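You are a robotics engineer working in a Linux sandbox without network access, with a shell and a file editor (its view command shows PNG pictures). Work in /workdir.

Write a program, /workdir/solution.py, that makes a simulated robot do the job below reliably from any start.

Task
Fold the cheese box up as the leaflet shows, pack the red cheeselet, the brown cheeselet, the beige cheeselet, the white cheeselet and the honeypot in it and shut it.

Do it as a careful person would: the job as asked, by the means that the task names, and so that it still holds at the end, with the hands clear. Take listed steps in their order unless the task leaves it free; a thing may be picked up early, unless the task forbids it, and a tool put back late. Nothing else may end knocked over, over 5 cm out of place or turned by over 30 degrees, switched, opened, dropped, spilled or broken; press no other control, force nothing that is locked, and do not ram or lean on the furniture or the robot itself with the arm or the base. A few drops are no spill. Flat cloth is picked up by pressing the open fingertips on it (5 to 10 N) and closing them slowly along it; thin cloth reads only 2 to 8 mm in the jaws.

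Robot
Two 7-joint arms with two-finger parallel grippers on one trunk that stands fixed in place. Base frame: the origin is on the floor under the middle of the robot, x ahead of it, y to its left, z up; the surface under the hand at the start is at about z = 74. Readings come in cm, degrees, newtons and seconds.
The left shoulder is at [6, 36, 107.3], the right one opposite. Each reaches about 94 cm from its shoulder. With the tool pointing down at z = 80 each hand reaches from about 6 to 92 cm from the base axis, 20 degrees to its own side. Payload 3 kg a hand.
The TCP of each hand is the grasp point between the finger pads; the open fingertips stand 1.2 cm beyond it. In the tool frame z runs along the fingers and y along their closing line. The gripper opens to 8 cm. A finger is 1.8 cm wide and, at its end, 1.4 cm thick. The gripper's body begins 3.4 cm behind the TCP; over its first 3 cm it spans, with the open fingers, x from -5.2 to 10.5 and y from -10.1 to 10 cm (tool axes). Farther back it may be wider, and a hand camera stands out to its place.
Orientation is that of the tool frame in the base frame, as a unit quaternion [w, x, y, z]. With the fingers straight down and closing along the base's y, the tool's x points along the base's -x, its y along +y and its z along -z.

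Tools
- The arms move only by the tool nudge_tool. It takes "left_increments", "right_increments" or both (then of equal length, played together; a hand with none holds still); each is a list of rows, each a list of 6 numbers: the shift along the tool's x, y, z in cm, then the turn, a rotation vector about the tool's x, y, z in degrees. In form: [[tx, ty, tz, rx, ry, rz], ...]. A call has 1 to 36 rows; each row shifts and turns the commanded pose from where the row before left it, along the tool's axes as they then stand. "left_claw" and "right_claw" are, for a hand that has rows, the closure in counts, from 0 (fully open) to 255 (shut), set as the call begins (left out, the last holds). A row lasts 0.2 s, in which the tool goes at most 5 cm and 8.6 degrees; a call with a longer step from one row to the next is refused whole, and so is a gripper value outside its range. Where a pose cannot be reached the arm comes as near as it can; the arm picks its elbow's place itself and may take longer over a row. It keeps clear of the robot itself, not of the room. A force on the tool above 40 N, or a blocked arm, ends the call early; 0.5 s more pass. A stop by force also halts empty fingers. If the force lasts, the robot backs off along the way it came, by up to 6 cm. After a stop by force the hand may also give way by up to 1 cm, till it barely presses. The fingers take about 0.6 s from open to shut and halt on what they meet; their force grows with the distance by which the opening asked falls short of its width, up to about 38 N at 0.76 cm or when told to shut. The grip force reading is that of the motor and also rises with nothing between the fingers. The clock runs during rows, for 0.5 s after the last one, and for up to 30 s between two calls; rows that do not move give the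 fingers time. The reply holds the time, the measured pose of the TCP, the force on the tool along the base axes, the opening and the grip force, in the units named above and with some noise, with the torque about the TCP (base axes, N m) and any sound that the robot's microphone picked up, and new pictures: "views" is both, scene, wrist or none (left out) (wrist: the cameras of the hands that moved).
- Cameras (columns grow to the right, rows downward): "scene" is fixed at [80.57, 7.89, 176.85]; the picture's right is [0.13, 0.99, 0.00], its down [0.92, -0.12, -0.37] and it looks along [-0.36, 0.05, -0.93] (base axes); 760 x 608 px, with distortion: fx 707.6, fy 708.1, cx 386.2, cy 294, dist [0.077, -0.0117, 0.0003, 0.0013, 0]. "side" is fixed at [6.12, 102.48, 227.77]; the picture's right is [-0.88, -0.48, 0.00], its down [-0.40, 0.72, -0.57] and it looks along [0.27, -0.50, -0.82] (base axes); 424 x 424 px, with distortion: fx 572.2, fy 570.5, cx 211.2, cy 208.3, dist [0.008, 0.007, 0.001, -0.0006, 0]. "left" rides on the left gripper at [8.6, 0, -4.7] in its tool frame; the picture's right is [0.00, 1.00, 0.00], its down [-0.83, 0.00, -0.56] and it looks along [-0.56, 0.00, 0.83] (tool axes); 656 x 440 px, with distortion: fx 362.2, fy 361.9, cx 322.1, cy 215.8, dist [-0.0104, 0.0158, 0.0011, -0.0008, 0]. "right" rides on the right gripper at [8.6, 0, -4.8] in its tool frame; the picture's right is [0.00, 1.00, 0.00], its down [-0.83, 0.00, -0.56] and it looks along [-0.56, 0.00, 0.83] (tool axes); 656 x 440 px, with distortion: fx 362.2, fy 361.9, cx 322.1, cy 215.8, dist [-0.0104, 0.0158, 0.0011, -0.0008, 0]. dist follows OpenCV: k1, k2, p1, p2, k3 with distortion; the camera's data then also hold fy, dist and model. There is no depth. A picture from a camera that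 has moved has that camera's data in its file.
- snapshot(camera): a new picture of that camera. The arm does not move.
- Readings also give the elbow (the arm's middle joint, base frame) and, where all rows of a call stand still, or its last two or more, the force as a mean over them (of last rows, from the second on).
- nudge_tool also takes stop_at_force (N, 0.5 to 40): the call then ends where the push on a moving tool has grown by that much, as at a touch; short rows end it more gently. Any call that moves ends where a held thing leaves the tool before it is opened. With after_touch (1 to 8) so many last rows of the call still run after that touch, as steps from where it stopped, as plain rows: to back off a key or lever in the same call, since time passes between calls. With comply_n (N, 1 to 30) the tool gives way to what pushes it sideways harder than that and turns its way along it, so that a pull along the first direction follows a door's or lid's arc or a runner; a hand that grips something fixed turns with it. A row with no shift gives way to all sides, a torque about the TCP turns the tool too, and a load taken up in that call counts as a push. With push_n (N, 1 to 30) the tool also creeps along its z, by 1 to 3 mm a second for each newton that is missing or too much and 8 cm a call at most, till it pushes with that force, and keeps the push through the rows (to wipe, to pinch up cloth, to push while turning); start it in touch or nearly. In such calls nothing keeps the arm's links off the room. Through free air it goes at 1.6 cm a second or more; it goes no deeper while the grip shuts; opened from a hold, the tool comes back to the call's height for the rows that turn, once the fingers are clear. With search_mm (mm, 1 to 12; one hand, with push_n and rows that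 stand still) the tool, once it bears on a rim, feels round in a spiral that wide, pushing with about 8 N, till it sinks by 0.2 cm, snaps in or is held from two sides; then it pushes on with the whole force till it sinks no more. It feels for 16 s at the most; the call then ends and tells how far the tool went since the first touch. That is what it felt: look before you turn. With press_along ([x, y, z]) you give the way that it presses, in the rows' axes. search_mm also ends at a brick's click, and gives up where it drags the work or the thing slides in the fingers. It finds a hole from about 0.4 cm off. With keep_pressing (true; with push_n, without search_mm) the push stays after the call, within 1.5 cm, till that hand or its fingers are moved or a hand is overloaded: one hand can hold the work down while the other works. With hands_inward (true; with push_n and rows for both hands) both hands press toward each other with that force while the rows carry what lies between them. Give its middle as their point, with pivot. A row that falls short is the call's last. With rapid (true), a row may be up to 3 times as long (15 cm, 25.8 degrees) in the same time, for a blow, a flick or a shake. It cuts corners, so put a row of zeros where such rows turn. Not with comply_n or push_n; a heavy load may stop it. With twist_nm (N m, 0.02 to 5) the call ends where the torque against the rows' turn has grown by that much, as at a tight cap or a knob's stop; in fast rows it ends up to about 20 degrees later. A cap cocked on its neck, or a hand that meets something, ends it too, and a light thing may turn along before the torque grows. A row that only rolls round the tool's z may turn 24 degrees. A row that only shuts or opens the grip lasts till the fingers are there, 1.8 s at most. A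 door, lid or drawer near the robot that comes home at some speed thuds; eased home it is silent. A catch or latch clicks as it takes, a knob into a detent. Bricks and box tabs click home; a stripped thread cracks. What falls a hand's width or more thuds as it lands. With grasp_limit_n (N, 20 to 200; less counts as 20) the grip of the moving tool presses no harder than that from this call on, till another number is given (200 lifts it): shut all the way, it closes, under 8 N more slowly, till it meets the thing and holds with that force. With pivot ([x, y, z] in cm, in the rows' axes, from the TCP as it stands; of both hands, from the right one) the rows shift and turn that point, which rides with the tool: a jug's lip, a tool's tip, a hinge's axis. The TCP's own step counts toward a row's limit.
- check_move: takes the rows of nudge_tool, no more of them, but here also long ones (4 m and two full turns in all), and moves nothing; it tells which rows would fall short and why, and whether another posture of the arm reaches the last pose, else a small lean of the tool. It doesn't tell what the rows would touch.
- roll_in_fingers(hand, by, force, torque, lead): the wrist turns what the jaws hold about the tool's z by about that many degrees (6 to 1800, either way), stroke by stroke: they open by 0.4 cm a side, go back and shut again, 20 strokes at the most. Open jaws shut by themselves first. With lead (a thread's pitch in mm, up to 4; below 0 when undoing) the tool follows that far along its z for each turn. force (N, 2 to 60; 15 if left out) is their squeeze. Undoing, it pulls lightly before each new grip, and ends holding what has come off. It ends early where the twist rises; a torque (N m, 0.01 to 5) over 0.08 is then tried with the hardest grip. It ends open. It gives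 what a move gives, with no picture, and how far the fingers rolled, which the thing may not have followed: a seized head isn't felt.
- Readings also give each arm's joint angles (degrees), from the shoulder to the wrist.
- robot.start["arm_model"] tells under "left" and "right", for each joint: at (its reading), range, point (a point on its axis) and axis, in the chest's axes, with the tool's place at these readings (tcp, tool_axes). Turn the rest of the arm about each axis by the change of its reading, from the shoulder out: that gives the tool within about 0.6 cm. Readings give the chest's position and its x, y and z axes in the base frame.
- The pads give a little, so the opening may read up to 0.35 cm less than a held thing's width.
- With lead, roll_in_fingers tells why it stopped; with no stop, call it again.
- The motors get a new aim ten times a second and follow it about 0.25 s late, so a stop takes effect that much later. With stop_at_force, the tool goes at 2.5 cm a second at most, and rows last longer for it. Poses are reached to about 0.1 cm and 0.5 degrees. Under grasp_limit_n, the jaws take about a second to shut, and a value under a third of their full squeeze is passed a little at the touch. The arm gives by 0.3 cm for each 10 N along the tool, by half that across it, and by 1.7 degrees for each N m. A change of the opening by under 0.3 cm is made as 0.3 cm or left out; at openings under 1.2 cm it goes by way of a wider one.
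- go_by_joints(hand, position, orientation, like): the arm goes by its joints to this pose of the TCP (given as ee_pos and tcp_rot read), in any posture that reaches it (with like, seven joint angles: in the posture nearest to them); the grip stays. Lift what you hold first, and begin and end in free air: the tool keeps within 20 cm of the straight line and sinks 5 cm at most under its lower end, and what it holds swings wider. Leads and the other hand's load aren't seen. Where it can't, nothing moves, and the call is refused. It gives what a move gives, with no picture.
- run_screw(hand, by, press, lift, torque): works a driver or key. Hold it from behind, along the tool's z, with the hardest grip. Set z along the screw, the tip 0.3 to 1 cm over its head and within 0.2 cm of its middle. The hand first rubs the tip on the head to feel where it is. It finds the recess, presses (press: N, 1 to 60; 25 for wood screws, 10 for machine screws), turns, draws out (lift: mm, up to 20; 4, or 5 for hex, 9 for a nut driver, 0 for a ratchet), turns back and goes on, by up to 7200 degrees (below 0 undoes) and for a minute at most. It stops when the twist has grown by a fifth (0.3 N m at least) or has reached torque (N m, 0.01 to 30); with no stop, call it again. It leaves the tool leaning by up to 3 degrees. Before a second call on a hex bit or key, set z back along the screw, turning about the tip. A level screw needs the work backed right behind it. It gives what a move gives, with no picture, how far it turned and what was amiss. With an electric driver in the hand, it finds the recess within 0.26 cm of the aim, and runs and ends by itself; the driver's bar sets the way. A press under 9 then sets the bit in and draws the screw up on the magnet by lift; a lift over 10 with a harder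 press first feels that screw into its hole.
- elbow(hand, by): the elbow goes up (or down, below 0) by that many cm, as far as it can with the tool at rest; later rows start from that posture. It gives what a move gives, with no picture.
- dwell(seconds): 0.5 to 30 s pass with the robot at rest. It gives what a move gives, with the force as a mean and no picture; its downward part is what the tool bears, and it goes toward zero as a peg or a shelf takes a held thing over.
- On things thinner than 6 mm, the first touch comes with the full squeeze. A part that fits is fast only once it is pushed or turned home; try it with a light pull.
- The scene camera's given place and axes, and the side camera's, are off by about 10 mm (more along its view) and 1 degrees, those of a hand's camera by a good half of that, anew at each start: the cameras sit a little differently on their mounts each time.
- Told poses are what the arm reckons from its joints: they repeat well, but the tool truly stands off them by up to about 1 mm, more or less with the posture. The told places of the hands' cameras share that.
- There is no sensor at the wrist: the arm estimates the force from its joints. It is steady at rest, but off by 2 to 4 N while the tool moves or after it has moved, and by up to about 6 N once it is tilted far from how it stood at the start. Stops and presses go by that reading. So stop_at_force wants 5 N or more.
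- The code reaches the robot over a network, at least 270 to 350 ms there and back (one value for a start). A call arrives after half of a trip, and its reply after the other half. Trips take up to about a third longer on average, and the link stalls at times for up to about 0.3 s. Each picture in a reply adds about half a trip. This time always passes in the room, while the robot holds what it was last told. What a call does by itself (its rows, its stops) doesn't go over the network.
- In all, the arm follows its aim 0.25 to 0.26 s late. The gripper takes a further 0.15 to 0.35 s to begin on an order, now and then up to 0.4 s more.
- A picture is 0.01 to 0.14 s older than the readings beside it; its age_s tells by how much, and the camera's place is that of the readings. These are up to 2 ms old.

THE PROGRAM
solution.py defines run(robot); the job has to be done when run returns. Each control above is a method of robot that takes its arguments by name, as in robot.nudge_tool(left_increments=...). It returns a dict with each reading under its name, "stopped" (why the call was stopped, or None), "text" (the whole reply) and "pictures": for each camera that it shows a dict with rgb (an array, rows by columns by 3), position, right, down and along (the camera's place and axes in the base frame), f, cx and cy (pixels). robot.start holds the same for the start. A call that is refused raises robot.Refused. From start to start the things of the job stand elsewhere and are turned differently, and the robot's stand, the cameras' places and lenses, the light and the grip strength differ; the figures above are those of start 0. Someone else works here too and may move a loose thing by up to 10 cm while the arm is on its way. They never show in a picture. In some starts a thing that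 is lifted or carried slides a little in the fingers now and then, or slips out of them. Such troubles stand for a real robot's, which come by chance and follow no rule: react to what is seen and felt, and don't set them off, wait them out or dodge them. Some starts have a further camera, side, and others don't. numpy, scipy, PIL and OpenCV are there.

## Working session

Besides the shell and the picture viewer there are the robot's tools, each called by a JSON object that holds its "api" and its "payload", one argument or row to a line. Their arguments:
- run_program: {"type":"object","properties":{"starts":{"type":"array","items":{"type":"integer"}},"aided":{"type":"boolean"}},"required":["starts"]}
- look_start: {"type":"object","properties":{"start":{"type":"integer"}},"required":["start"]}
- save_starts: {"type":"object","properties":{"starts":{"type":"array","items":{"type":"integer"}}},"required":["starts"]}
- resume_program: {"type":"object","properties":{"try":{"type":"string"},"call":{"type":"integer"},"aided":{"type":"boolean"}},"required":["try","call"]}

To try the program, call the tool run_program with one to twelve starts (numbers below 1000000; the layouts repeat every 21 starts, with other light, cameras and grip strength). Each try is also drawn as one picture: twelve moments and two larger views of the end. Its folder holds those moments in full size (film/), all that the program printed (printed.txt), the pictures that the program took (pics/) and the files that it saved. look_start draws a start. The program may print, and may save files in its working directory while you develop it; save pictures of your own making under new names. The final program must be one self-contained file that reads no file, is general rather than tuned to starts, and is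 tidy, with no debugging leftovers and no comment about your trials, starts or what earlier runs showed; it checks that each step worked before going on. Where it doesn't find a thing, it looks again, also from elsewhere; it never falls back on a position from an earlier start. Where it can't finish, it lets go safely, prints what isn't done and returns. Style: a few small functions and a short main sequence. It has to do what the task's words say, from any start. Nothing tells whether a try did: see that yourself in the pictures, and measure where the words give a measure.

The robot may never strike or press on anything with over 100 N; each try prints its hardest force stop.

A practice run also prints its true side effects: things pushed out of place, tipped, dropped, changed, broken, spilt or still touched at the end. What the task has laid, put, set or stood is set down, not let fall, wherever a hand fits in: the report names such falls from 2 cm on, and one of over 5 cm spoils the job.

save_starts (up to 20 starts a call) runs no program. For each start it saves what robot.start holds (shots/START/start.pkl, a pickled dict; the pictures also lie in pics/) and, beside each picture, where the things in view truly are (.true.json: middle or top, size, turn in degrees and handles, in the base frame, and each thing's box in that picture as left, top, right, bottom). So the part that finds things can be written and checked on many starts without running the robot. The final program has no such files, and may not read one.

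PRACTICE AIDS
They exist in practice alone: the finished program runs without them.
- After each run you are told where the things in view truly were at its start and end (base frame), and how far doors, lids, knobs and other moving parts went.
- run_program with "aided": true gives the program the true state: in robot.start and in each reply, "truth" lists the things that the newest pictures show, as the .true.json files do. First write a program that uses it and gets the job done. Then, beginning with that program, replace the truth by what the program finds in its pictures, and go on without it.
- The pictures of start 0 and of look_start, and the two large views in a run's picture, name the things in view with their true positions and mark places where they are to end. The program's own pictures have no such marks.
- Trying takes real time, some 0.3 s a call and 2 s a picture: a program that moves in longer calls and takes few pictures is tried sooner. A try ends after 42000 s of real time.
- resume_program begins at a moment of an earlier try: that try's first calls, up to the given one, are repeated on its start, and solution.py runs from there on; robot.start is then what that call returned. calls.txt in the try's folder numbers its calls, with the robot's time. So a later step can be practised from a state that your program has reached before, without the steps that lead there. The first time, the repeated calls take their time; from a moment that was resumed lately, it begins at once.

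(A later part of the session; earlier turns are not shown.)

```bash
cd /workdir; ls dev runs | head -80; cat dev/core.py
```

```text
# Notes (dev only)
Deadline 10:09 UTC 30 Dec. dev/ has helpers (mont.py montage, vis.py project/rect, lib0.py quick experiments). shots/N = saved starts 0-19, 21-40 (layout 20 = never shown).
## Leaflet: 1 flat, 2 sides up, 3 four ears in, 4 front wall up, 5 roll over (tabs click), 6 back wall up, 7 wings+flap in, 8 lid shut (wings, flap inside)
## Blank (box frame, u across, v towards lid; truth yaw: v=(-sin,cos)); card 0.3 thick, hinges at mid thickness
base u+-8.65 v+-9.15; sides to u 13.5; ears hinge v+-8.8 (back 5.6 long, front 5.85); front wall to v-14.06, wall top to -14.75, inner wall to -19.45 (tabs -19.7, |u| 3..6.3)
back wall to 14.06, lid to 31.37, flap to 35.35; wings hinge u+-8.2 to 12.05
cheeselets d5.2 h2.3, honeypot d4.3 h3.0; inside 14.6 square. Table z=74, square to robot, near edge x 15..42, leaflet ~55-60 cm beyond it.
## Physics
TCP z at touch: table +1.25, card +1.49. Crease: rest ~ 0.6*(max-13deg); 0.43 Ncm/deg for 17 cm crease.
dev:
a.png
arm.py
b.png
core.py
dbg.py
exp.py
exp_full.py
fold.py
guard.py
lg
lib0.py
m0.png
m12.png
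m18.png
m6.png
mk
mont.py
tr
vis.py

runs:
002_start18
003_start18
004_start15
005_start15
006_start15
007_start15
009_start15
010_start15
011_start15
012_start15
013_start15
014_start15
015_start15
016_start15
017_start15
018_start15
019_start15
020_start15
021_start15
022_start15
023_start15
024_start15
025_start15
026_start15
027_start15
028_start15
029_start15
030_start15
031_start15
032_start15
033_start15
034_start15
035_start15
036_start15
037_start15
import numpy as np
import cv2
from scipy.spatial.transform import Rotation

HANDS = ("left", "right")
TIP = 1.25
TABLE = 74.0
PARK = 28
ELBOW_OUT = [-55, 42, 72, 135, -52, 50, 45]
UP = np.array([0.0, 0.0, 1.0])
U = np.array([1.0, 0.0, 0.0])
V = np.array([0.0, 1.0, 0.0])


class Failed(Exception):
    pass


def sin(a): return np.sin(np.radians(a))
def cos(a): return np.cos(np.radians(a))
def turn(axis, a): return Rotation.from_rotvec(np.radians(a) * np.asarray(axis, float)).as_matrix()
def span(a, b, step): return np.linspace(a, b, int(np.ceil(abs(b - a) / step)) + 1)


class Frame:
    def __init__(self, origin, u, v):
        self.origin = np.array(origin, float)
        self.axes = np.column_stack([u, v, UP])

    def point(self, p): return self.origin + np.asarray(p, float) @ self.axes.T
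    def local(self, p): return (np.asarray(p, float) - self.origin) @ self.axes

    def tool(self, tip, camera, along=-UP):
        z = self.axes @ along
        x = self.axes @ camera
        x = x - z * (x @ z)
        x /= np.linalg.norm(x)
        return self.point(tip) - TIP * z, np.column_stack([x, np.cross(z, x), z])


class Hand:
    def __init__(self, robot, name):
        self.robot, self.name = robot, name
        self.side = 1 if name == "left" else -1
        self.read(robot.start)
        self.aim = self.pose
        self.pressing = False

    def read(self, reply):
        w, x, y, z = reply[self.name + "_tcp_rot"]
        self.pose = np.array(reply[self.name + "_ee_pos"]), Rotation.from_quat([x, y, z, w]).as_matrix()
        self.force = np.array(reply[self.name + "_ft_force"])
        self.gap = reply[self.name + "_finger_gap"]
        self.reply = reply

    def tip(self): return self.pose[0] + TIP * self.pose[1][:, 2]

    def rows(self, poses, step):
        (p0, r0), rows = self.aim, []
        for p, r in poses:
            spin = Rotation.from_matrix(r0.T @ r).as_rotvec()
            n = int(max(np.linalg.norm(p - p0) / step, np.degrees(np.linalg.norm(spin)) / 8.4)) + 1
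            for i in range(n):
                axes = r0 @ Rotation.from_rotvec(spin * i / n).as_matrix()
                rows.append(np.r_[(p - p0) @ axes / n, np.degrees(spin) / n].tolist())
            p0, r0 = p, r
        self.aim = p0, r0
        return rows

    def play(self, rows, gap=None, **options):
        if gap is not None:
            options[self.name + "_claw"] = int(round(255 * (1 - gap / 8)))
        for i in range(0, len(rows), 36):
            self.read(self.robot.nudge_tool(**{self.name + "_increments": rows[i:i + 36]}, **options))
            if self.reply["stopped"] or "out of reach" in self.reply["text"]:
                self.aim = self.pose
                return False
        if np.linalg.norm(self.pose[0] - self.aim[0]) > 0.5 + 0.03 * np.linalg.norm(self.force):
            self.aim = self.pose
            return False
        return True

    def spread(self, x=52):
        """Take a posture with the elbow swung outward, which leaves the middle free for both hands."""
        self.rise(16)
        self.read(self.robot.go_by_joints(hand=self.name, position=[x, self.side * PARK, TABLE + 16],
                                          orientation=[0, 0, 1, 0], like=ELBOW_OUT))
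        self.aim = self.pose

    def move(self, *poses, step=4.5, **options):
        return self.play(self.rows(poses, min(step, 2.5) if self.other.pressing else step), **options)

    def shift(self, by, **options):
        return self.move((self.aim[0] + by, self.aim[1]), **options)

    def feel(self, by, force=6, step=0.15):
        return not self.shift(by, step=step, stop_at_force=force)

    def grip(self, gap, **options):
        self.play([[0.0] * 6], gap=gap, **options)

    def rise(self, height):
        self.aim = self.pose if self.pressing else self.aim
        if self.pressing:
            self.pressing = False
            self.shift(1.5 * UP, step=0.8)
            self.aim = self.pose
        lack = TABLE + height + TIP - self.aim[0][2]
        if lack > 0.1:
            self.shift(lack * UP)

    def park(self, height=13):
        self.rise(height)
        p, r = self.aim
        if self.side * p[1] < PARK:
            self.move((np.array([p[0], self.side * PARK, p[2]]), r))

    def reach(self, pose, height=13, **options):
        p, r = pose
        self.rise(height)
        here, now = self.aim
        top = np.array([p[0], p[1], max(TABLE + height + TIP, p[2])])
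        way = [(top, r), pose]
        if np.trace(now.T @ r) < 2.7 or abs(here[0] - p[0]) > 12:
            self.park(height)
            here = self.aim[0]
            way.insert(0, (np.array([p[0], here[1], top[2]]), r))
            if now[:, 0] @ r[:, 0] < -0.5:
                way.insert(0, (here, Frame([0, 0, 0], U, V).tool([0, 0, 0], self.side * V)[1]))
        return self.move(*way, **options)
```

```bash
cd /workdir; cat dev/fold.py; cat dev/exp.py; cat dev/dbg.py; cat dev/mk dev/lg dev/tr
```

```text
CARD = 0.3
FINGER = 1.38
STILL = [[0.0] * 6]


def hold(hand, box, at, camera, force=22, tilt=0, gap=8):
    along = camera * sin(tilt) - UP * cos(tilt)
    hand.reach(box.tool([at[0], at[1], 1.0], camera, along), gap=gap, height=7)
    if not hand.feel(-1.5 * UP):
        raise Failed("no card")
    down = (hand.aim[1].T @ -UP).round(3).tolist()
    hand.play(STILL * 4, push_n=force, keep_pressing=True, press_along=down)
    for _ in range(2):
        give = hand.rows([(hand.aim[0] + hand.force * [0.02, 0.02, 0], hand.aim[1])], 1)
        hand.play(give + STILL * 2, push_n=force, keep_pressing=True, press_along=down)
    hand.pressing = True


def lift_panel(hand, box, hinge, out, width, camera, top=55, preload=0.5):
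    FINGER = 0.9 if abs(camera @ out) > 0.5 else 1.38
    start = hinge + (width + FINGER + 0.7) * out
    hand.reach(box.tool(start + 0.6 * UP, camera), gap=0, height=6)
    hand.feel(-1.1 * UP)
    floor = hand.tip()[2]
    hand.shift(0.1 * UP)
    o = box.axes @ out
    hand.feel(-1.6 * o)
    off = (box.local(hand.tip()) - hinge) @ out - FINGER - width
    p, r = hand.aim
    p = p + (floor - hand.tip()[2]) * UP
    at = lambda a: (p - width * o + (width - preload) * (cos(a) * o + sin(a) * UP), r)
    hand.move(at(0), step=0.2)
    hand.move(*[at(a) for a in span(3, top, 3)])
    TR('lifted')
    hand.move(*[at(a) for a in span(top, top * 0.55, 6)])
    hand.shift(1.2 * o + 0.6 * UP, step=0.5)
    return off


def fold_over(hand, box, hinge, out, width, camera, goal, wait, start=20):
    FINGER = 0.9 if abs(camera @ out) > 0.5 else 1.38
    def at(angle, radius, drop=0.0):
        reach = radius * cos(angle) + CARD / 2 * sin(angle) + FINGER
        height = radius * sin(angle) + CARD / 2 * (1 - cos(angle)) - drop
        return box.tool(hinge + reach * out + max(height, 0.2) * UP, camera)
    hand.reach(at(start, width + 0.8, 1.4), gap=0)
    hand.move(*[at(a, width, 1.1) for a in span(start, 90, 5)], *[at(a, width - 1.1) for a in span(95, goal, 5)])
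    if wait:
        hand.robot.dwell(seconds=wait)
    TR('over')
    hand.move(*[at(a, width - 1.1) for a in span(goal, 90, 8)], at(60, width, 1.1))
    hand.shift(6 * UP)
    TR('rest')


def turn_ear(hand, box, side, end, goal, wait=0):
    def at(angle):
        corner = np.array([(8.65 + 0.7 * min(1, (angle / 110) ** 2)) * side, 8.8 * end, 3.0])
        along = np.array([-side * sin(angle), end * cos(angle), 0])
        normal = np.array([side * cos(angle), end * sin(angle), 0])
        off = FINGER * abs(cos(angle)) + 0.9 * abs(sin(angle)) + CARD / 2
        return box.tool(corner + 4.2 * along + off * normal, end * V)
    p, r = at(0)
    hand.reach((p + 2.5 * side * box.axes @ U, r), gap=0)
    hand.move(*[at(a) for a in span(0, goal, 6)])
    if wait:
        hand.robot.dwell(seconds=wait)
    TR('ear over')
    hand.move(*[at(a) for a in span(goal, 60, 10)])
    hand.shift(6 * UP)
    TR('ear rest')


def drag(hand, box, goal, at, camera, force=10):
    hold(hand, box, at, camera, force=force)
    p, r = hand.aim
    q, m = box.local(p), box.axes.T @ r
    angle = np.degrees(Rotation.from_matrix(goal.axes @ box.axes.T).as_rotvec()[2])
    way = [(p + (goal.point(q) - p) * t, turn(UP, angle * t) @ r) for t in np.linspace(0, 1, 12)[1:]]
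    hand.move(*way, step=1.2, push_n=force)
    hand.rise(7)


def pinch_up(hand, box, hinge, out, width, camera, top=38, force=18, lean=0.7, gap=6.6):
    axis = np.cross(box.axes @ out, UP)
    p, r = box.tool(hinge + (width + 0.4 - 4) * out + 0.15 * UP, camera)
    r = turn(axis, -lean) @ r
    hand.reach((p + 0.8 * UP, r), gap=8, height=6)
    hand.feel(-1.5 * UP)
    press = dict(push_n=force)
    hand.play(STILL * 4, **press)
    hand.aim = hand.pose
    hand.play(STILL * 4, gap=gap, **press); TR('shut')
    log('RES grip', hand.reply[hand.name + '_grasp_force'], hand.reply[hand.name + '_moment'])
    o = box.axes @ out
    done = -lean
    for a0, a1, g in ((0, 16, None), (16, 28, gap - 0.35), (28, top, gap - 0.7)):
        gap = g or gap
        p, r = hand.aim
        along = r[:, 1] * np.sign(r[:, 1] @ o)
        pivot = p + TIP * r[:, 2] - (gap / 2 + FINGER) * along
        d = gap + FINGER - width
        roll = np.degrees(np.arctan2(width * sin(a1), d + width * cos(a1))) - done
        done += roll
        way = [(pivot + turn(axis, x) @ (p - pivot), turn(axis, x) @ r) for x in span(0, roll, 1.2)[1:]]
        hand.move(*way, gap=g, **press); TR(a1)
        log('RES grip', hand.reply[hand.name + '_grasp_force'], hand.reply[hand.name + '_moment'])
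    hand.aim = hand.pose
    hand.play(STILL * 3, gap=8)
    hand.shift(1 * UP, step=0.5)
    hand.shift(7 * UP)
    TR('rest')
def tbox(robot):
    b=truth(robot,['scene','left','right'],'box')['cheese box']; y=b['yaw']
    FR[0]=Frame([*b['centre'][:2],74.0],[cos(y),sin(y),0],[-sin(y),cos(y),0]); return FR[0]
def run(robot):
    global TR
    K,F=Hand(robot,'left'),Hand(robot,'right'); L,R=K,F; K.other,F.other=F,K
    box=Frame([51.5,5.8,74.0],[cos(2.5),sin(2.5),0],[-sin(2.5),cos(2.5),0]); FR[0]=box
    W=[F]
    TR=lambda tag:truth(robot,[W[0].name],tag)
    F.spread(); K.spread(); K.shift(10*V)
    pinch_up(F,box,np.array([-8.65,0,0]),-U,4.85,-V)
    pinch_up(F,box,np.array([8.65,0,0]),U,4.85,-V,force=22,lean=1.2)
    F.park()
    W[0]=K
    pinch_up(K,box,np.array([8.2,24,0]),U,3.85,V,force=20,lean=0.3,gap=6.4)
np.set_printoptions(precision=2,suppress=True,linewidth=200)
LOG=open('log.txt','w',buffering=1)
def log(*a): print(*a,file=LOG)
FR=[None]
NCALL=[0]
def odd(r): return [l for l in r['text'].split('\n') if not l.startswith(('time','left_','right_','chest','stops so far','left joints','right joints','stopped','STOP','taken','truth','picture')) and l.strip() and 'pics/' not in l and not (r['stopped'] and r['stopped'][:30] in l)] or ''
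_play=Hand.play
def play(self,rows,gap=None,**o):
    aim=self.aim
    ok=_play(self,rows,gap,**o)
    fr=FR[0]
    loc=(lambda p:fr.local(p)) if fr else (lambda p:p)
    ax=fr.axes if fr else np.eye(3)
    log('t%.1f'%self.reply['time'],self.name[0].upper(),len(rows),'tip',loc(self.tip()),'err',(self.pose[0]-aim[0])@ax,'r%.1f'%np.degrees(Rotation.from_matrix(self.pose[1].T@aim[1]).magnitude()),'F',self.force@ax,'g%.2f'%self.gap,'E',np.array(self.reply[self.name+'_elbow']).round().astype(int),'oF',np.array(self.reply[('left' if self.name=='right' else 'right')+'_ft_force'])@ax,('STOP '+self.reply['stopped'][11:75] if self.reply['stopped'] else ''),odd(self.reply))
    return ok
Hand.play=play
SHORT=lambda n:'LID' if n[11:]=='lid' else 'FLAP' if 'flap' in n else ''.join(w[0] for w in n[11:].split()).upper()
def truth(robot,cams=('scene',),tag=''):
    T={}
    for c in cams:
        r=robot.snapshot(camera=c)
        if odd(r): log('RES snap',str(odd(r))[:200])
        for t in r.get('truth',[]): T[t['name']]=t
    b=T.get('cheese box',{})
    log('   TRUTH',tag,b.get('centre'),b.get('yaw'),b.get('tilt'),' '.join('%s=%.1f'%(SHORT(n),t['now']) for n,t in sorted(T.items()) if 'now' in t))
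    return T

def _pts(p,r):
    B=[(-3,3,-10.1,10.1,-10.5,-3.4),(-5.2,10.5,-2.6,2.6,-9,-3.4),(-5.5,5.5,-5.5,5.5,-25,-10.5)]
    return B,p,r
def clearance(a,b):
    best=99
    for (B1,p1,r1),(B2,p2,r2) in ((_pts(*a),_pts(*b)),(_pts(*b),_pts(*a))):
        P=np.array([[x,y,z] for c in B1 for x in np.linspace(c[0],c[1],5) for y in np.linspace(c[2],c[3],7) for z in np.linspace(c[4],c[5],4)])
        Q=(P@r1.T+p1-p2)@r2
        for c in B2:
            lo,hi=np.array(c[0::2]),np.array(c[1::2])
            best=min(best,np.linalg.norm(np.maximum(0,np.maximum(lo-Q,Q-hi)),axis=1).min())
    return best
_rows=Hand.rows
def rows(self,poses,step):
    o='left' if self.name=='right' else 'right'
    rp=LAST[0] or self.reply
    w,x,y,z=rp[o+'_tcp_rot']; other=np.array(rp[o+'_ee_pos']),Rotation.from_quat([x,y,z,w]).as_matrix()
    prev=self.aim; m=99
    for q in poses:
        if min(np.linalg.norm(q[0]-other[0]),np.linalg.norm(prev[0]-other[0]))<45:
            n=int(np.linalg.norm(q[0]-prev[0])/2.5)+1
            m=min([m]+[clearance((prev[0]+(q[0]-prev[0])*(i+1)/n,q[1]),other) for i in range(n)])
        prev=q
    if m<1.5: log('RES CLEARANCE %.1f'%m,self.name,FR[0].local(poses[-1][0]))
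    if m<0.05: raise Failed('hands would touch')
    return _rows(self,poses,step)
Hand.rows=rows
LAST=[None]
_read=Hand.read
def read(self,reply):
    LAST[0]=reply; _read(self,reply)
Hand.read=read
#!/bin/bash
cd /workdir; cat dev/core.py dev/dbg.py dev/fold.py dev/exp.py > solution.py; python3 -m py_compile solution.py
#!/bin/bash
cat $(ls -d /workdir/runs/* | tail -1)/log.txt
#!/bin/bash
# truth lines with the call before, compact
/workdir/dev/lg | grep -B1 -E "TRUTH|^off|RES" | grep -v '^--' | sed -E 's/ [A-Z]+=-?0\.[0-4]//g; s/ STOP.*/ STOP/; s/  +/ /g' | cut -c1-${1:-135}
```

View /workdir/start0/pics/000_scene.png

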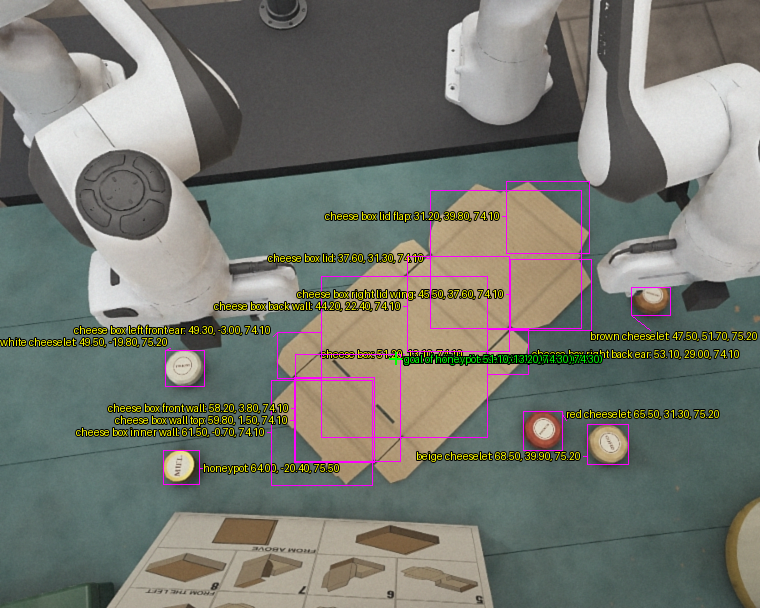

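```bash
cd /workdir; cat runs/037_start15/log.txt | cut -c1-200 | sed -n 1,45p; ls runs/037_start15 runs/037_start15/pics | head -50
```

```text
t8.5 L 3 tip [ 1.9  32.2  14.72] err [-0.03  0.06 -0.02] r0.3 F [-0.33 -0.69 -0.6 ] g8.00 E [ 14  54 133] oF [ 0.41  0.28 -0.6 ]  
t13.6 R 21 tip [-9.87  0.15  1.03] err [0.02 0.14 0.08] r0.4 F [ 0.27 -0.71  0.4 ] g8.00 E [ 37 -36 119] oF [0.63 0.67 1.3 ]  
t16.1 R 11 tip [-9.76  0.1   0.19] err [0.12 0.1  0.74] r0.4 F [-0.42 -0.48  0.8 ] g8.00 E [ 37 -35 118] oF [0.83 0.66 1.3 ] STOP row 8 (right hand): the force on the tool changed by as much as  
t17.7 R 4 tip [-9.72  0.1   0.14] err [ 0.02 -0.   -0.05] r1.0 F [-4.18 -6.22 17.6 ] g7.94 E [ 37 -35 118] oF [0.83 0.56 1.3 ]  
t19.6 R 4 tip [-9.69  0.17  0.13] err [ 0.02  0.08 -0.01] r0.6 F [-1.54 -3.24 16.7 ] g6.84 E [ 37 -35 119] oF [0.73 0.67 1.4 ]  
   TRUTH shut [51.9, 5.9, 74.1] 3.0 0 BW=0.0 FW=0.3 IW=-0.0 LBE=0.2 LFE=0.3 LS=-0.0 LID=-0.0 FLAP=0.0 WT=-0.0
RES grip 11.4 [0.13, -0.23, 0.03]
t22.8 R 9 tip [-9.65  0.18  0.72] err [-0.02  0.08 -0.27] r1.6 F [-5.69 -4.26 19.5 ] g6.77 E [ 37 -36 117] oF [0.74 0.97 1.2 ]  
   TRUTH 16 [51.9, 5.9, 74.1] 3.0 0 BW=0.0 FW=0.3 IW=-0.0 LBE=0.2 LFE=0.3 LS=13.3 LID=-0.0 FLAP=0.0 WT=-0.0
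RES grip 9.2 [0.02, -1.06, -0.1]
t25.7 R 7 tip [-9.44  0.2   1.36] err [ 0.06  0.1  -0.25] r1.1 F [-4.68 -4.1  21.7 ] g6.58 E [ 38 -36 115] oF [0.64 0.97 1.2 ]  
   TRUTH 28 [51.9, 5.9, 74.1] 3.0 0 BW=0.0 FW=0.3 IW=-0.0 LBE=0.2 LFE=0.3 LS=27.2 LID=-0.0 FLAP=0.0 WT=-0.0
RES grip 13.3 [-0.24, -0.87, -0.19]
t27.6 R 7 tip [-9.42  0.27  1.57] err [-0.27  0.18 -0.52] r8.1 F [-0.16  1.01  0.4 ] g6.26 E [ 38 -36 116] oF [0.83 0.56 0.4 ] STOP row 2 (right hand): the force on the tool passed its limit at 42 
   TRUTH 38 [53.5, 6.2, 74.1] 4.0 0 BW=-0.0 FW=0.1 LBE=0.2 LFE=0.3 LS=8.6 LID=0.0 FLAP=0.0 RLW=0.0 WT=-0.0
RES grip 0.4 [-0.12, 0.0, 0.1]
t29.9 R 3 tip [-9.43  0.32  1.76] err [-0.01  0.05  0.19] r0.2 F [-1.58  0.57  4.8 ] g7.94 E [ 38 -36 116] oF [0.51 0.18 0.  ]  
t31.5 R 3 tip [-9.38  0.21  2.55] err [ 0.05 -0.06 -0.02] r0.3 F [0.23 0.79 0.5 ] g7.97 E [ 37 -37 116] oF [0.51 0.28 0.1 ]  
t32.7 R 2 tip [-9.34  0.21  9.57] err [ 0.09 -0.06  0.  ] r0.1 F [ 0.06  1.3  -0.3 ] g7.97 E [ 36 -38 119] oF [ 0.67 -0.73  0.3 ]  
   TRUTH rest [54.2, 6.4, 74.2] 5.0 0 BW=-0.0 FW=0.1 LBE=0.2 LFE=0.3 LLW=0.0 LS=8.6 LID=0.0 FLAP=0.0 RLW=0.0
t35.8 R 8 tip [-10.94 -33.48   9.54] err [-0.04 -0.11 -0.03] r0.3 F [ 1.04  0.96 -0.8 ] g7.97 E [ 19 -60 125] oF [0.41 0.18 0.3 ]  
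t39.8 R 15 tip [ 9.9  -0.09  0.81] err [ 0.04 -0.08 -0.14] r0.3 F [-1.29  0.36  1.4 ] g7.97 E [ 38 -32 111] oF [-0.69  0.13 -0.8 ]  
t42.1 R 11 tip [10.02 -0.07  0.38] err [ 0.15 -0.07  0.93] r0.2 F [1.02 0.46 0.3 ] g7.97 E [ 38 -32 111] oF [-0.5   0.02 -0.4 ] STOP row 8 (right hand): the force on the tool changed by as much as  
t43.8 R 4 tip [10.01 -0.07  0.25] err [-0.03  0.   -0.13] r0.8 F [-6.03 -5.04 23.  ] g7.92 E [ 38 -32 111] oF [-0.4   0.12 -0.4 ]  
t45.9 R 4 tip [10.24 -0.09  0.26] err [ 0.23 -0.02  0.01] r0.0 F [-0.14 -3.2  21.4 ] g6.71 E [ 38 -32 111] oF [-0.6   0.13 -0.4 ]  
   TRUTH shut [54.0, 6.4, 74.1] 5.0 0 BW=0.0 FW=0.0 IW=-0.0 LID=-0.0 FLAP=0.0 RBE=0.2 RFE=0.3 RS=-0.0 WT=-0.0
RES grip 3.5 [-0.05, -0.4, 0.17]
t49.3 R 10 tip [10.12 -0.07  0.75] err [ 0.24 -0.01 -0.38] r2.3 F [ 3.14 -3.74 24.2 ] g6.54 E [ 38 -33 113] oF [-0.7  -0.07 -0.1 ]  
   TRUTH 16 [54.0, 6.4, 74.1] 5.0 0 BW=0.0 FW=0.0 IW=-0.0 LID=-0.0 FLAP=0.0 RBE=0.2 RFE=0.3 RS=0.0 WT=-0.0
RES grip 0.1 [0.09, 1.12, -0.06]
t52.1 R 7 tip [ 9.84 -0.05  1.23] err [ 0.13  0.01 -0.51] r2.7 F [ 0.61 -4.43 24.5 ] g6.13 E [ 38 -33 115] oF [-1.19  0.15 -0.6 ]  
   TRUTH 28 [54.1, 6.4, 74.1] 5.0 0 BW=0.0 FW=0.0 IW=-0.0 LS=8.6 FLAP=0.0 RBE=0.2 RFE=0.3 RS=0.0 WT=-0.0
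RES grip 0.1 [0.15, 0.97, 0.11]
t55.0 R 7 tip [ 9.53 -0.01  1.74] err [ 0.03  0.05 -0.53] r2.4 F [-0.17 -4.   25.7 ] g5.71 E [ 37 -32 117] oF [-1.2   0.05 -0.6 ]  
   TRUTH 38 [54.1, 6.4, 74.1] 5.0 0 BW=0.0 FW=0.0 IW=-0.0 LS=8.6 FLAP=0.0 RBE=0.2 RFE=0.3 RS=0.0 WT=-0.0
RES grip 0.0 [0.05, 0.91, 0.07]
t58.7 R 3 tip [ 9.57 -0.07  2.32] err [ 0.07 -0.05  0.59] r1.2 F [ 3.57 -0.86  5.8 ] g7.93 E [ 37 -33 117] oF [-0.8   0.03 -0.6 ]  
t60.1 R 3 tip [ 9.51 -0.04  2.28] err [-0.02 -0.03 -0.46] r0.2 F [-1.76 -5.93 17.9 ] g7.94 E [ 37 -32 117] oF [-0.8   0.03 -0.6 ]  
t61.4 R 2 tip [ 9.45 -0.09  8.54] err [-0.1  -0.08 -1.21] r1.3 F [ 0.44 -1.32 -0.6 ] g8.00 E [ 36 -34 121] oF [-0.69  0.33  0.  ]  
   TRUTH rest [53.1, 6.4, 74.2] 4.0 0 BW=-0.0 FW=0.1 LID=0.0 FLAP=0.0 RBE=0.2 RFE=0.3 RLW=0.0 RS=0.0 WT=-0.0
t63.2 R 2 tip [ 9.49 -0.18 13.11] err [ 0.04 -0.08 -0.01] r0.2 F [ 0.33  0.79 -0.4 ] g8.00 E [ 34 -34 123] oF [-0.39  0.32  0.3 ]  
t65.7 R 8 tip [  7.88 -34.26  13.02] err [-0.07 -0.11 -0.1 ] r0.4 F [-0.85 -1.16 -0.9 ] g8.00 E [ 23 -51 131] oF [ 0.63  0.77 -0.2 ]  
t69.6 L 15 tip [ 8.35 23.96  0.99] err [-0.1  -0.04  0.04] r0.2 F [0.92 0.36 0.5 ] g8.00 E [ 28  57 119] oF [ 0.16 -1.01  0.7 ]  
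t72.2 L 11 tip [ 8.41 24.    0.2 ] err [-0.04 -0.    0.75] r0.2 F [0.32 0.49 1.3 ] g8.00 E [ 28  57 119] oF [ 0.16 -0.91  0.8 ] STOP row 8 (left hand): the force on the tool changed by as much as w 
t73.8 L 4 tip [ 8.42 24.    0.18] err [ 0.01 -0.   -0.02] r0.0 F [-5.27  3.03 18.8 ] g7.98 E [ 28  57 119] oF [ 0.06 -0.9   0.7 ]  
runs/037_start15:
calls.txt
film
film.png
log.txt
pics
printed.txt
solution.py

runs/037_start15/pics:
000_left.json
000_left.png
000_right.json
000_right.png
000_scene.json
000_scene.png
000_side.json
000_side.png
011_right.json
011_right.png
013_right.json
013_right.png
016_right.json
016_right.png
018_right.json
018_right.png
023_right.json
023_right.png
031_right.json
031_right.png
033_right.json
033_right.png
036_right.json
036_right.png
038_right.json
038_right.png
043_right.json
043_right.png
052_left.json
052_left.png
055_left.json
055_left.png
057_left.json
057_left.png
060_left.json
060_left.png
065_left.json
065_left.png
```

```bash
cd /workdir; for r in 026 027 030 031 034 035; do echo "== $r"; sed -n '/^def run/,$p' runs/${r}_start15/solution.py; done
```

```text
== 026
def run(robot):
    global TR
    K,F=Hand(robot,'left'),Hand(robot,'right'); L,R=K,F
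    box=Frame([51.5,5.8,74.0],[cos(2.5),sin(2.5),0],[-sin(2.5),cos(2.5),0]); FR[0]=box
    W=[K]
    TR=lambda tag:truth(robot,[W[0].name],tag)
    R.spread(); L.spread(); log('RES',L.reply['left_joint angles'],L.reply['right_joint angles'])
    hold(L,box,(4.5,2),U); W[0]=R
    log('off',lift_panel(R,box,np.array([-8.65,-2,0]),-U,4.85,-V))
    R.park(); L.park()
    hold(R,box,(-4.5,-2),-U); W[0]=L
    log('off',lift_panel(L,box,np.array([8.65,2,0]),U,4.85,V))
    return
    L.park(); hold(F,box,(0,-18.3),-V)
    for s,w in ((1,25),(-1,25)):
        fold_over(K,box,np.array([s*8.65,-3,0]),s*U,4.85,V,142,w)
    turn_ear(K,box,-1,1,140); turn_ear(K,box,1,1,140)
    hold(K,box,(0,19),V); W[0]=F
    turn_ear(F,box,-1,-1,140); turn_ear(F,box,1,-1,140)
    F.park()
    hold(K,box,(0,12.4),-U)
    log('off',lift_panel(F,box,np.array([0,-9.15,0]),-V,10.3,-U,top=55,preload=0.4))
    truth(robot,['scene','left','right'],'end')
== 027
def run(robot):
    global TR
    K,F=Hand(robot,'left'),Hand(robot,'right'); L,R=K,F; K.other,F.other=F,K
    box=Frame([51.6,5.9,74.0],[cos(2.7),sin(2.7),0],[-sin(2.7),cos(2.7),0]); FR[0]=box
    W=[K]
    TR=lambda tag:truth(robot,[W[0].name],tag)
    R.pressing=True
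    R.rise(3)
    L.park(); hold(F,box,(0,-18.3),-V)
    for s,w in ((1,25),(-1,25)):
        fold_over(K,box,np.array([s*8.65,-3,0]),s*U,4.85,V,142,w)
    turn_ear(K,box,-1,1,140); turn_ear(K,box,1,1,140)
    F.rise(13)
    hold(K,box,(0,19),V); W[0]=F
    turn_ear(F,box,-1,-1,140); turn_ear(F,box,1,-1,140)
    K.rise(13); F.park()
    hold(K,box,(0,12.4),-U)
    log('off',lift_panel(F,box,np.array([0,-9.15,0]),-V,10.3,-U,top=55,preload=0.4))
    truth(robot,['scene','left','right'],'end')
== 030
def run(robot):
    global TR
    K,F=Hand(robot,'left'),Hand(robot,'right'); L,R=K,F; K.other,F.other=F,K
    box=Frame([51.6,5.8,74.0],[cos(2.7),sin(2.7),0],[-sin(2.7),cos(2.7),0]); FR[0]=box
    TR=lambda tag:truth(robot,[F.name],tag)
    K.pressing=True
    g=3.3
    at=lambda v,z:box.tool([0,v-g/2-FINGER,z],-U)
    top=lambda a:at(-8.8+3.9*sin(a),5.3+3.9*cos(a))
    for up in (75,60,75):
        F.move(*[top(x) for x in span(90,up,5)]); TR('up')
        F.move(*[top(x) for x in span(up,90,5)]); TR('down')
        F.move(at(-4.9,4.8),step=0.15); TR('4.8')
    for z in (4.2,3,1.5):
        if not F.move(at(-5.0,z),step=0.2,stop_at_force=20): break
        TR(z)
    TR('end')
== 031
def run(robot):
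    global TR
    K,F=Hand(robot,'left'),Hand(robot,'right'); L,R=K,F; K.other,F.other=F,K
    box=Frame([51.6,5.9,74.0],[cos(2.7),sin(2.7),0],[-sin(2.7),cos(2.7),0]); FR[0]=box
    TR=lambda tag:truth(robot,[F.name],tag)
    K.pressing=True
    K.rise(13)
    F.move(box.tool([0,-8.5,1.2],-U),gap=2.2,step=0.2); TR('g2.2')
    F.move(box.tool([0,-8.8,1.0],-U),gap=0,step=0.2,grasp_limit_n=25); F.play(STILL*5); TR('g0')
    log('RES',F.reply['text'])
    F.grip(3); TR('open'); F.shift(12*UP)
    truth(robot,['scene','left','right'],'end')
== 034
def run(robot):
    global TR
    K,F=Hand(robot,'left'),Hand(robot,'right'); L,R=K,F; K.other,F.other=F,K
    box=Frame([51.6,5.8,74.0],[cos(2.7),sin(2.7),0],[-sin(2.7),cos(2.7),0]); FR[0]=box
    W=[F]
    TR=lambda tag:truth(robot,[W[0].name],tag)
    K.park()
    F.move(box.tool([0,-8.8,7],-U),gap=0); F.feel(-2.5*UP,force=15); TR('pressed'); F.play(STILL*4,push_n=20); TR('20N'); F.pressing=True
    F.park(); F.spread(); K.spread()
    goal=Frame([50,-6,74.0],[cos(20),sin(20),0],[-sin(20),cos(20),0])
    drag(K,box,goal,(0,21),U)
    box=tbox(robot)
== 035
def run(robot):
    global TR
    K,F=Hand(robot,'left'),Hand(robot,'right'); L,R=K,F; K.other,F.other=F,K
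    W=[F]
    TR=lambda tag:truth(robot,[W[0].name],tag)
    box=tbox(robot)
    goal=Frame([50,-7,74.0],[cos(20),sin(20),0],[-sin(20),cos(20),0])
    drag(K,box,goal,(0,17),U,22)
    box=tbox(robot)
    hold(K,box,(6,27),U,tilt=-10)
    log('off',lift_panel(F,box,np.array([-8.2,22,0]),-U,3.85,-V,top=50))
    F.park(7); K.park(7); W[0]=K
    hold(F,box,(-6,22),-U,tilt=-10)
    log('off',lift_panel(K,box,np.array([8.2,27,0]),U,3.85,V,top=50))
    K.park(7); F.rise(7)
    hold(F,box,(0,12.4),-U)
    for s in (1,-1):
        fold_over(K,box,np.array([s*8.2,28.5,0]),s*U,3.85,V,165,0)
    F.rise(13); K.rise(13)
    truth(robot,['scene','left','right'],'end')
```

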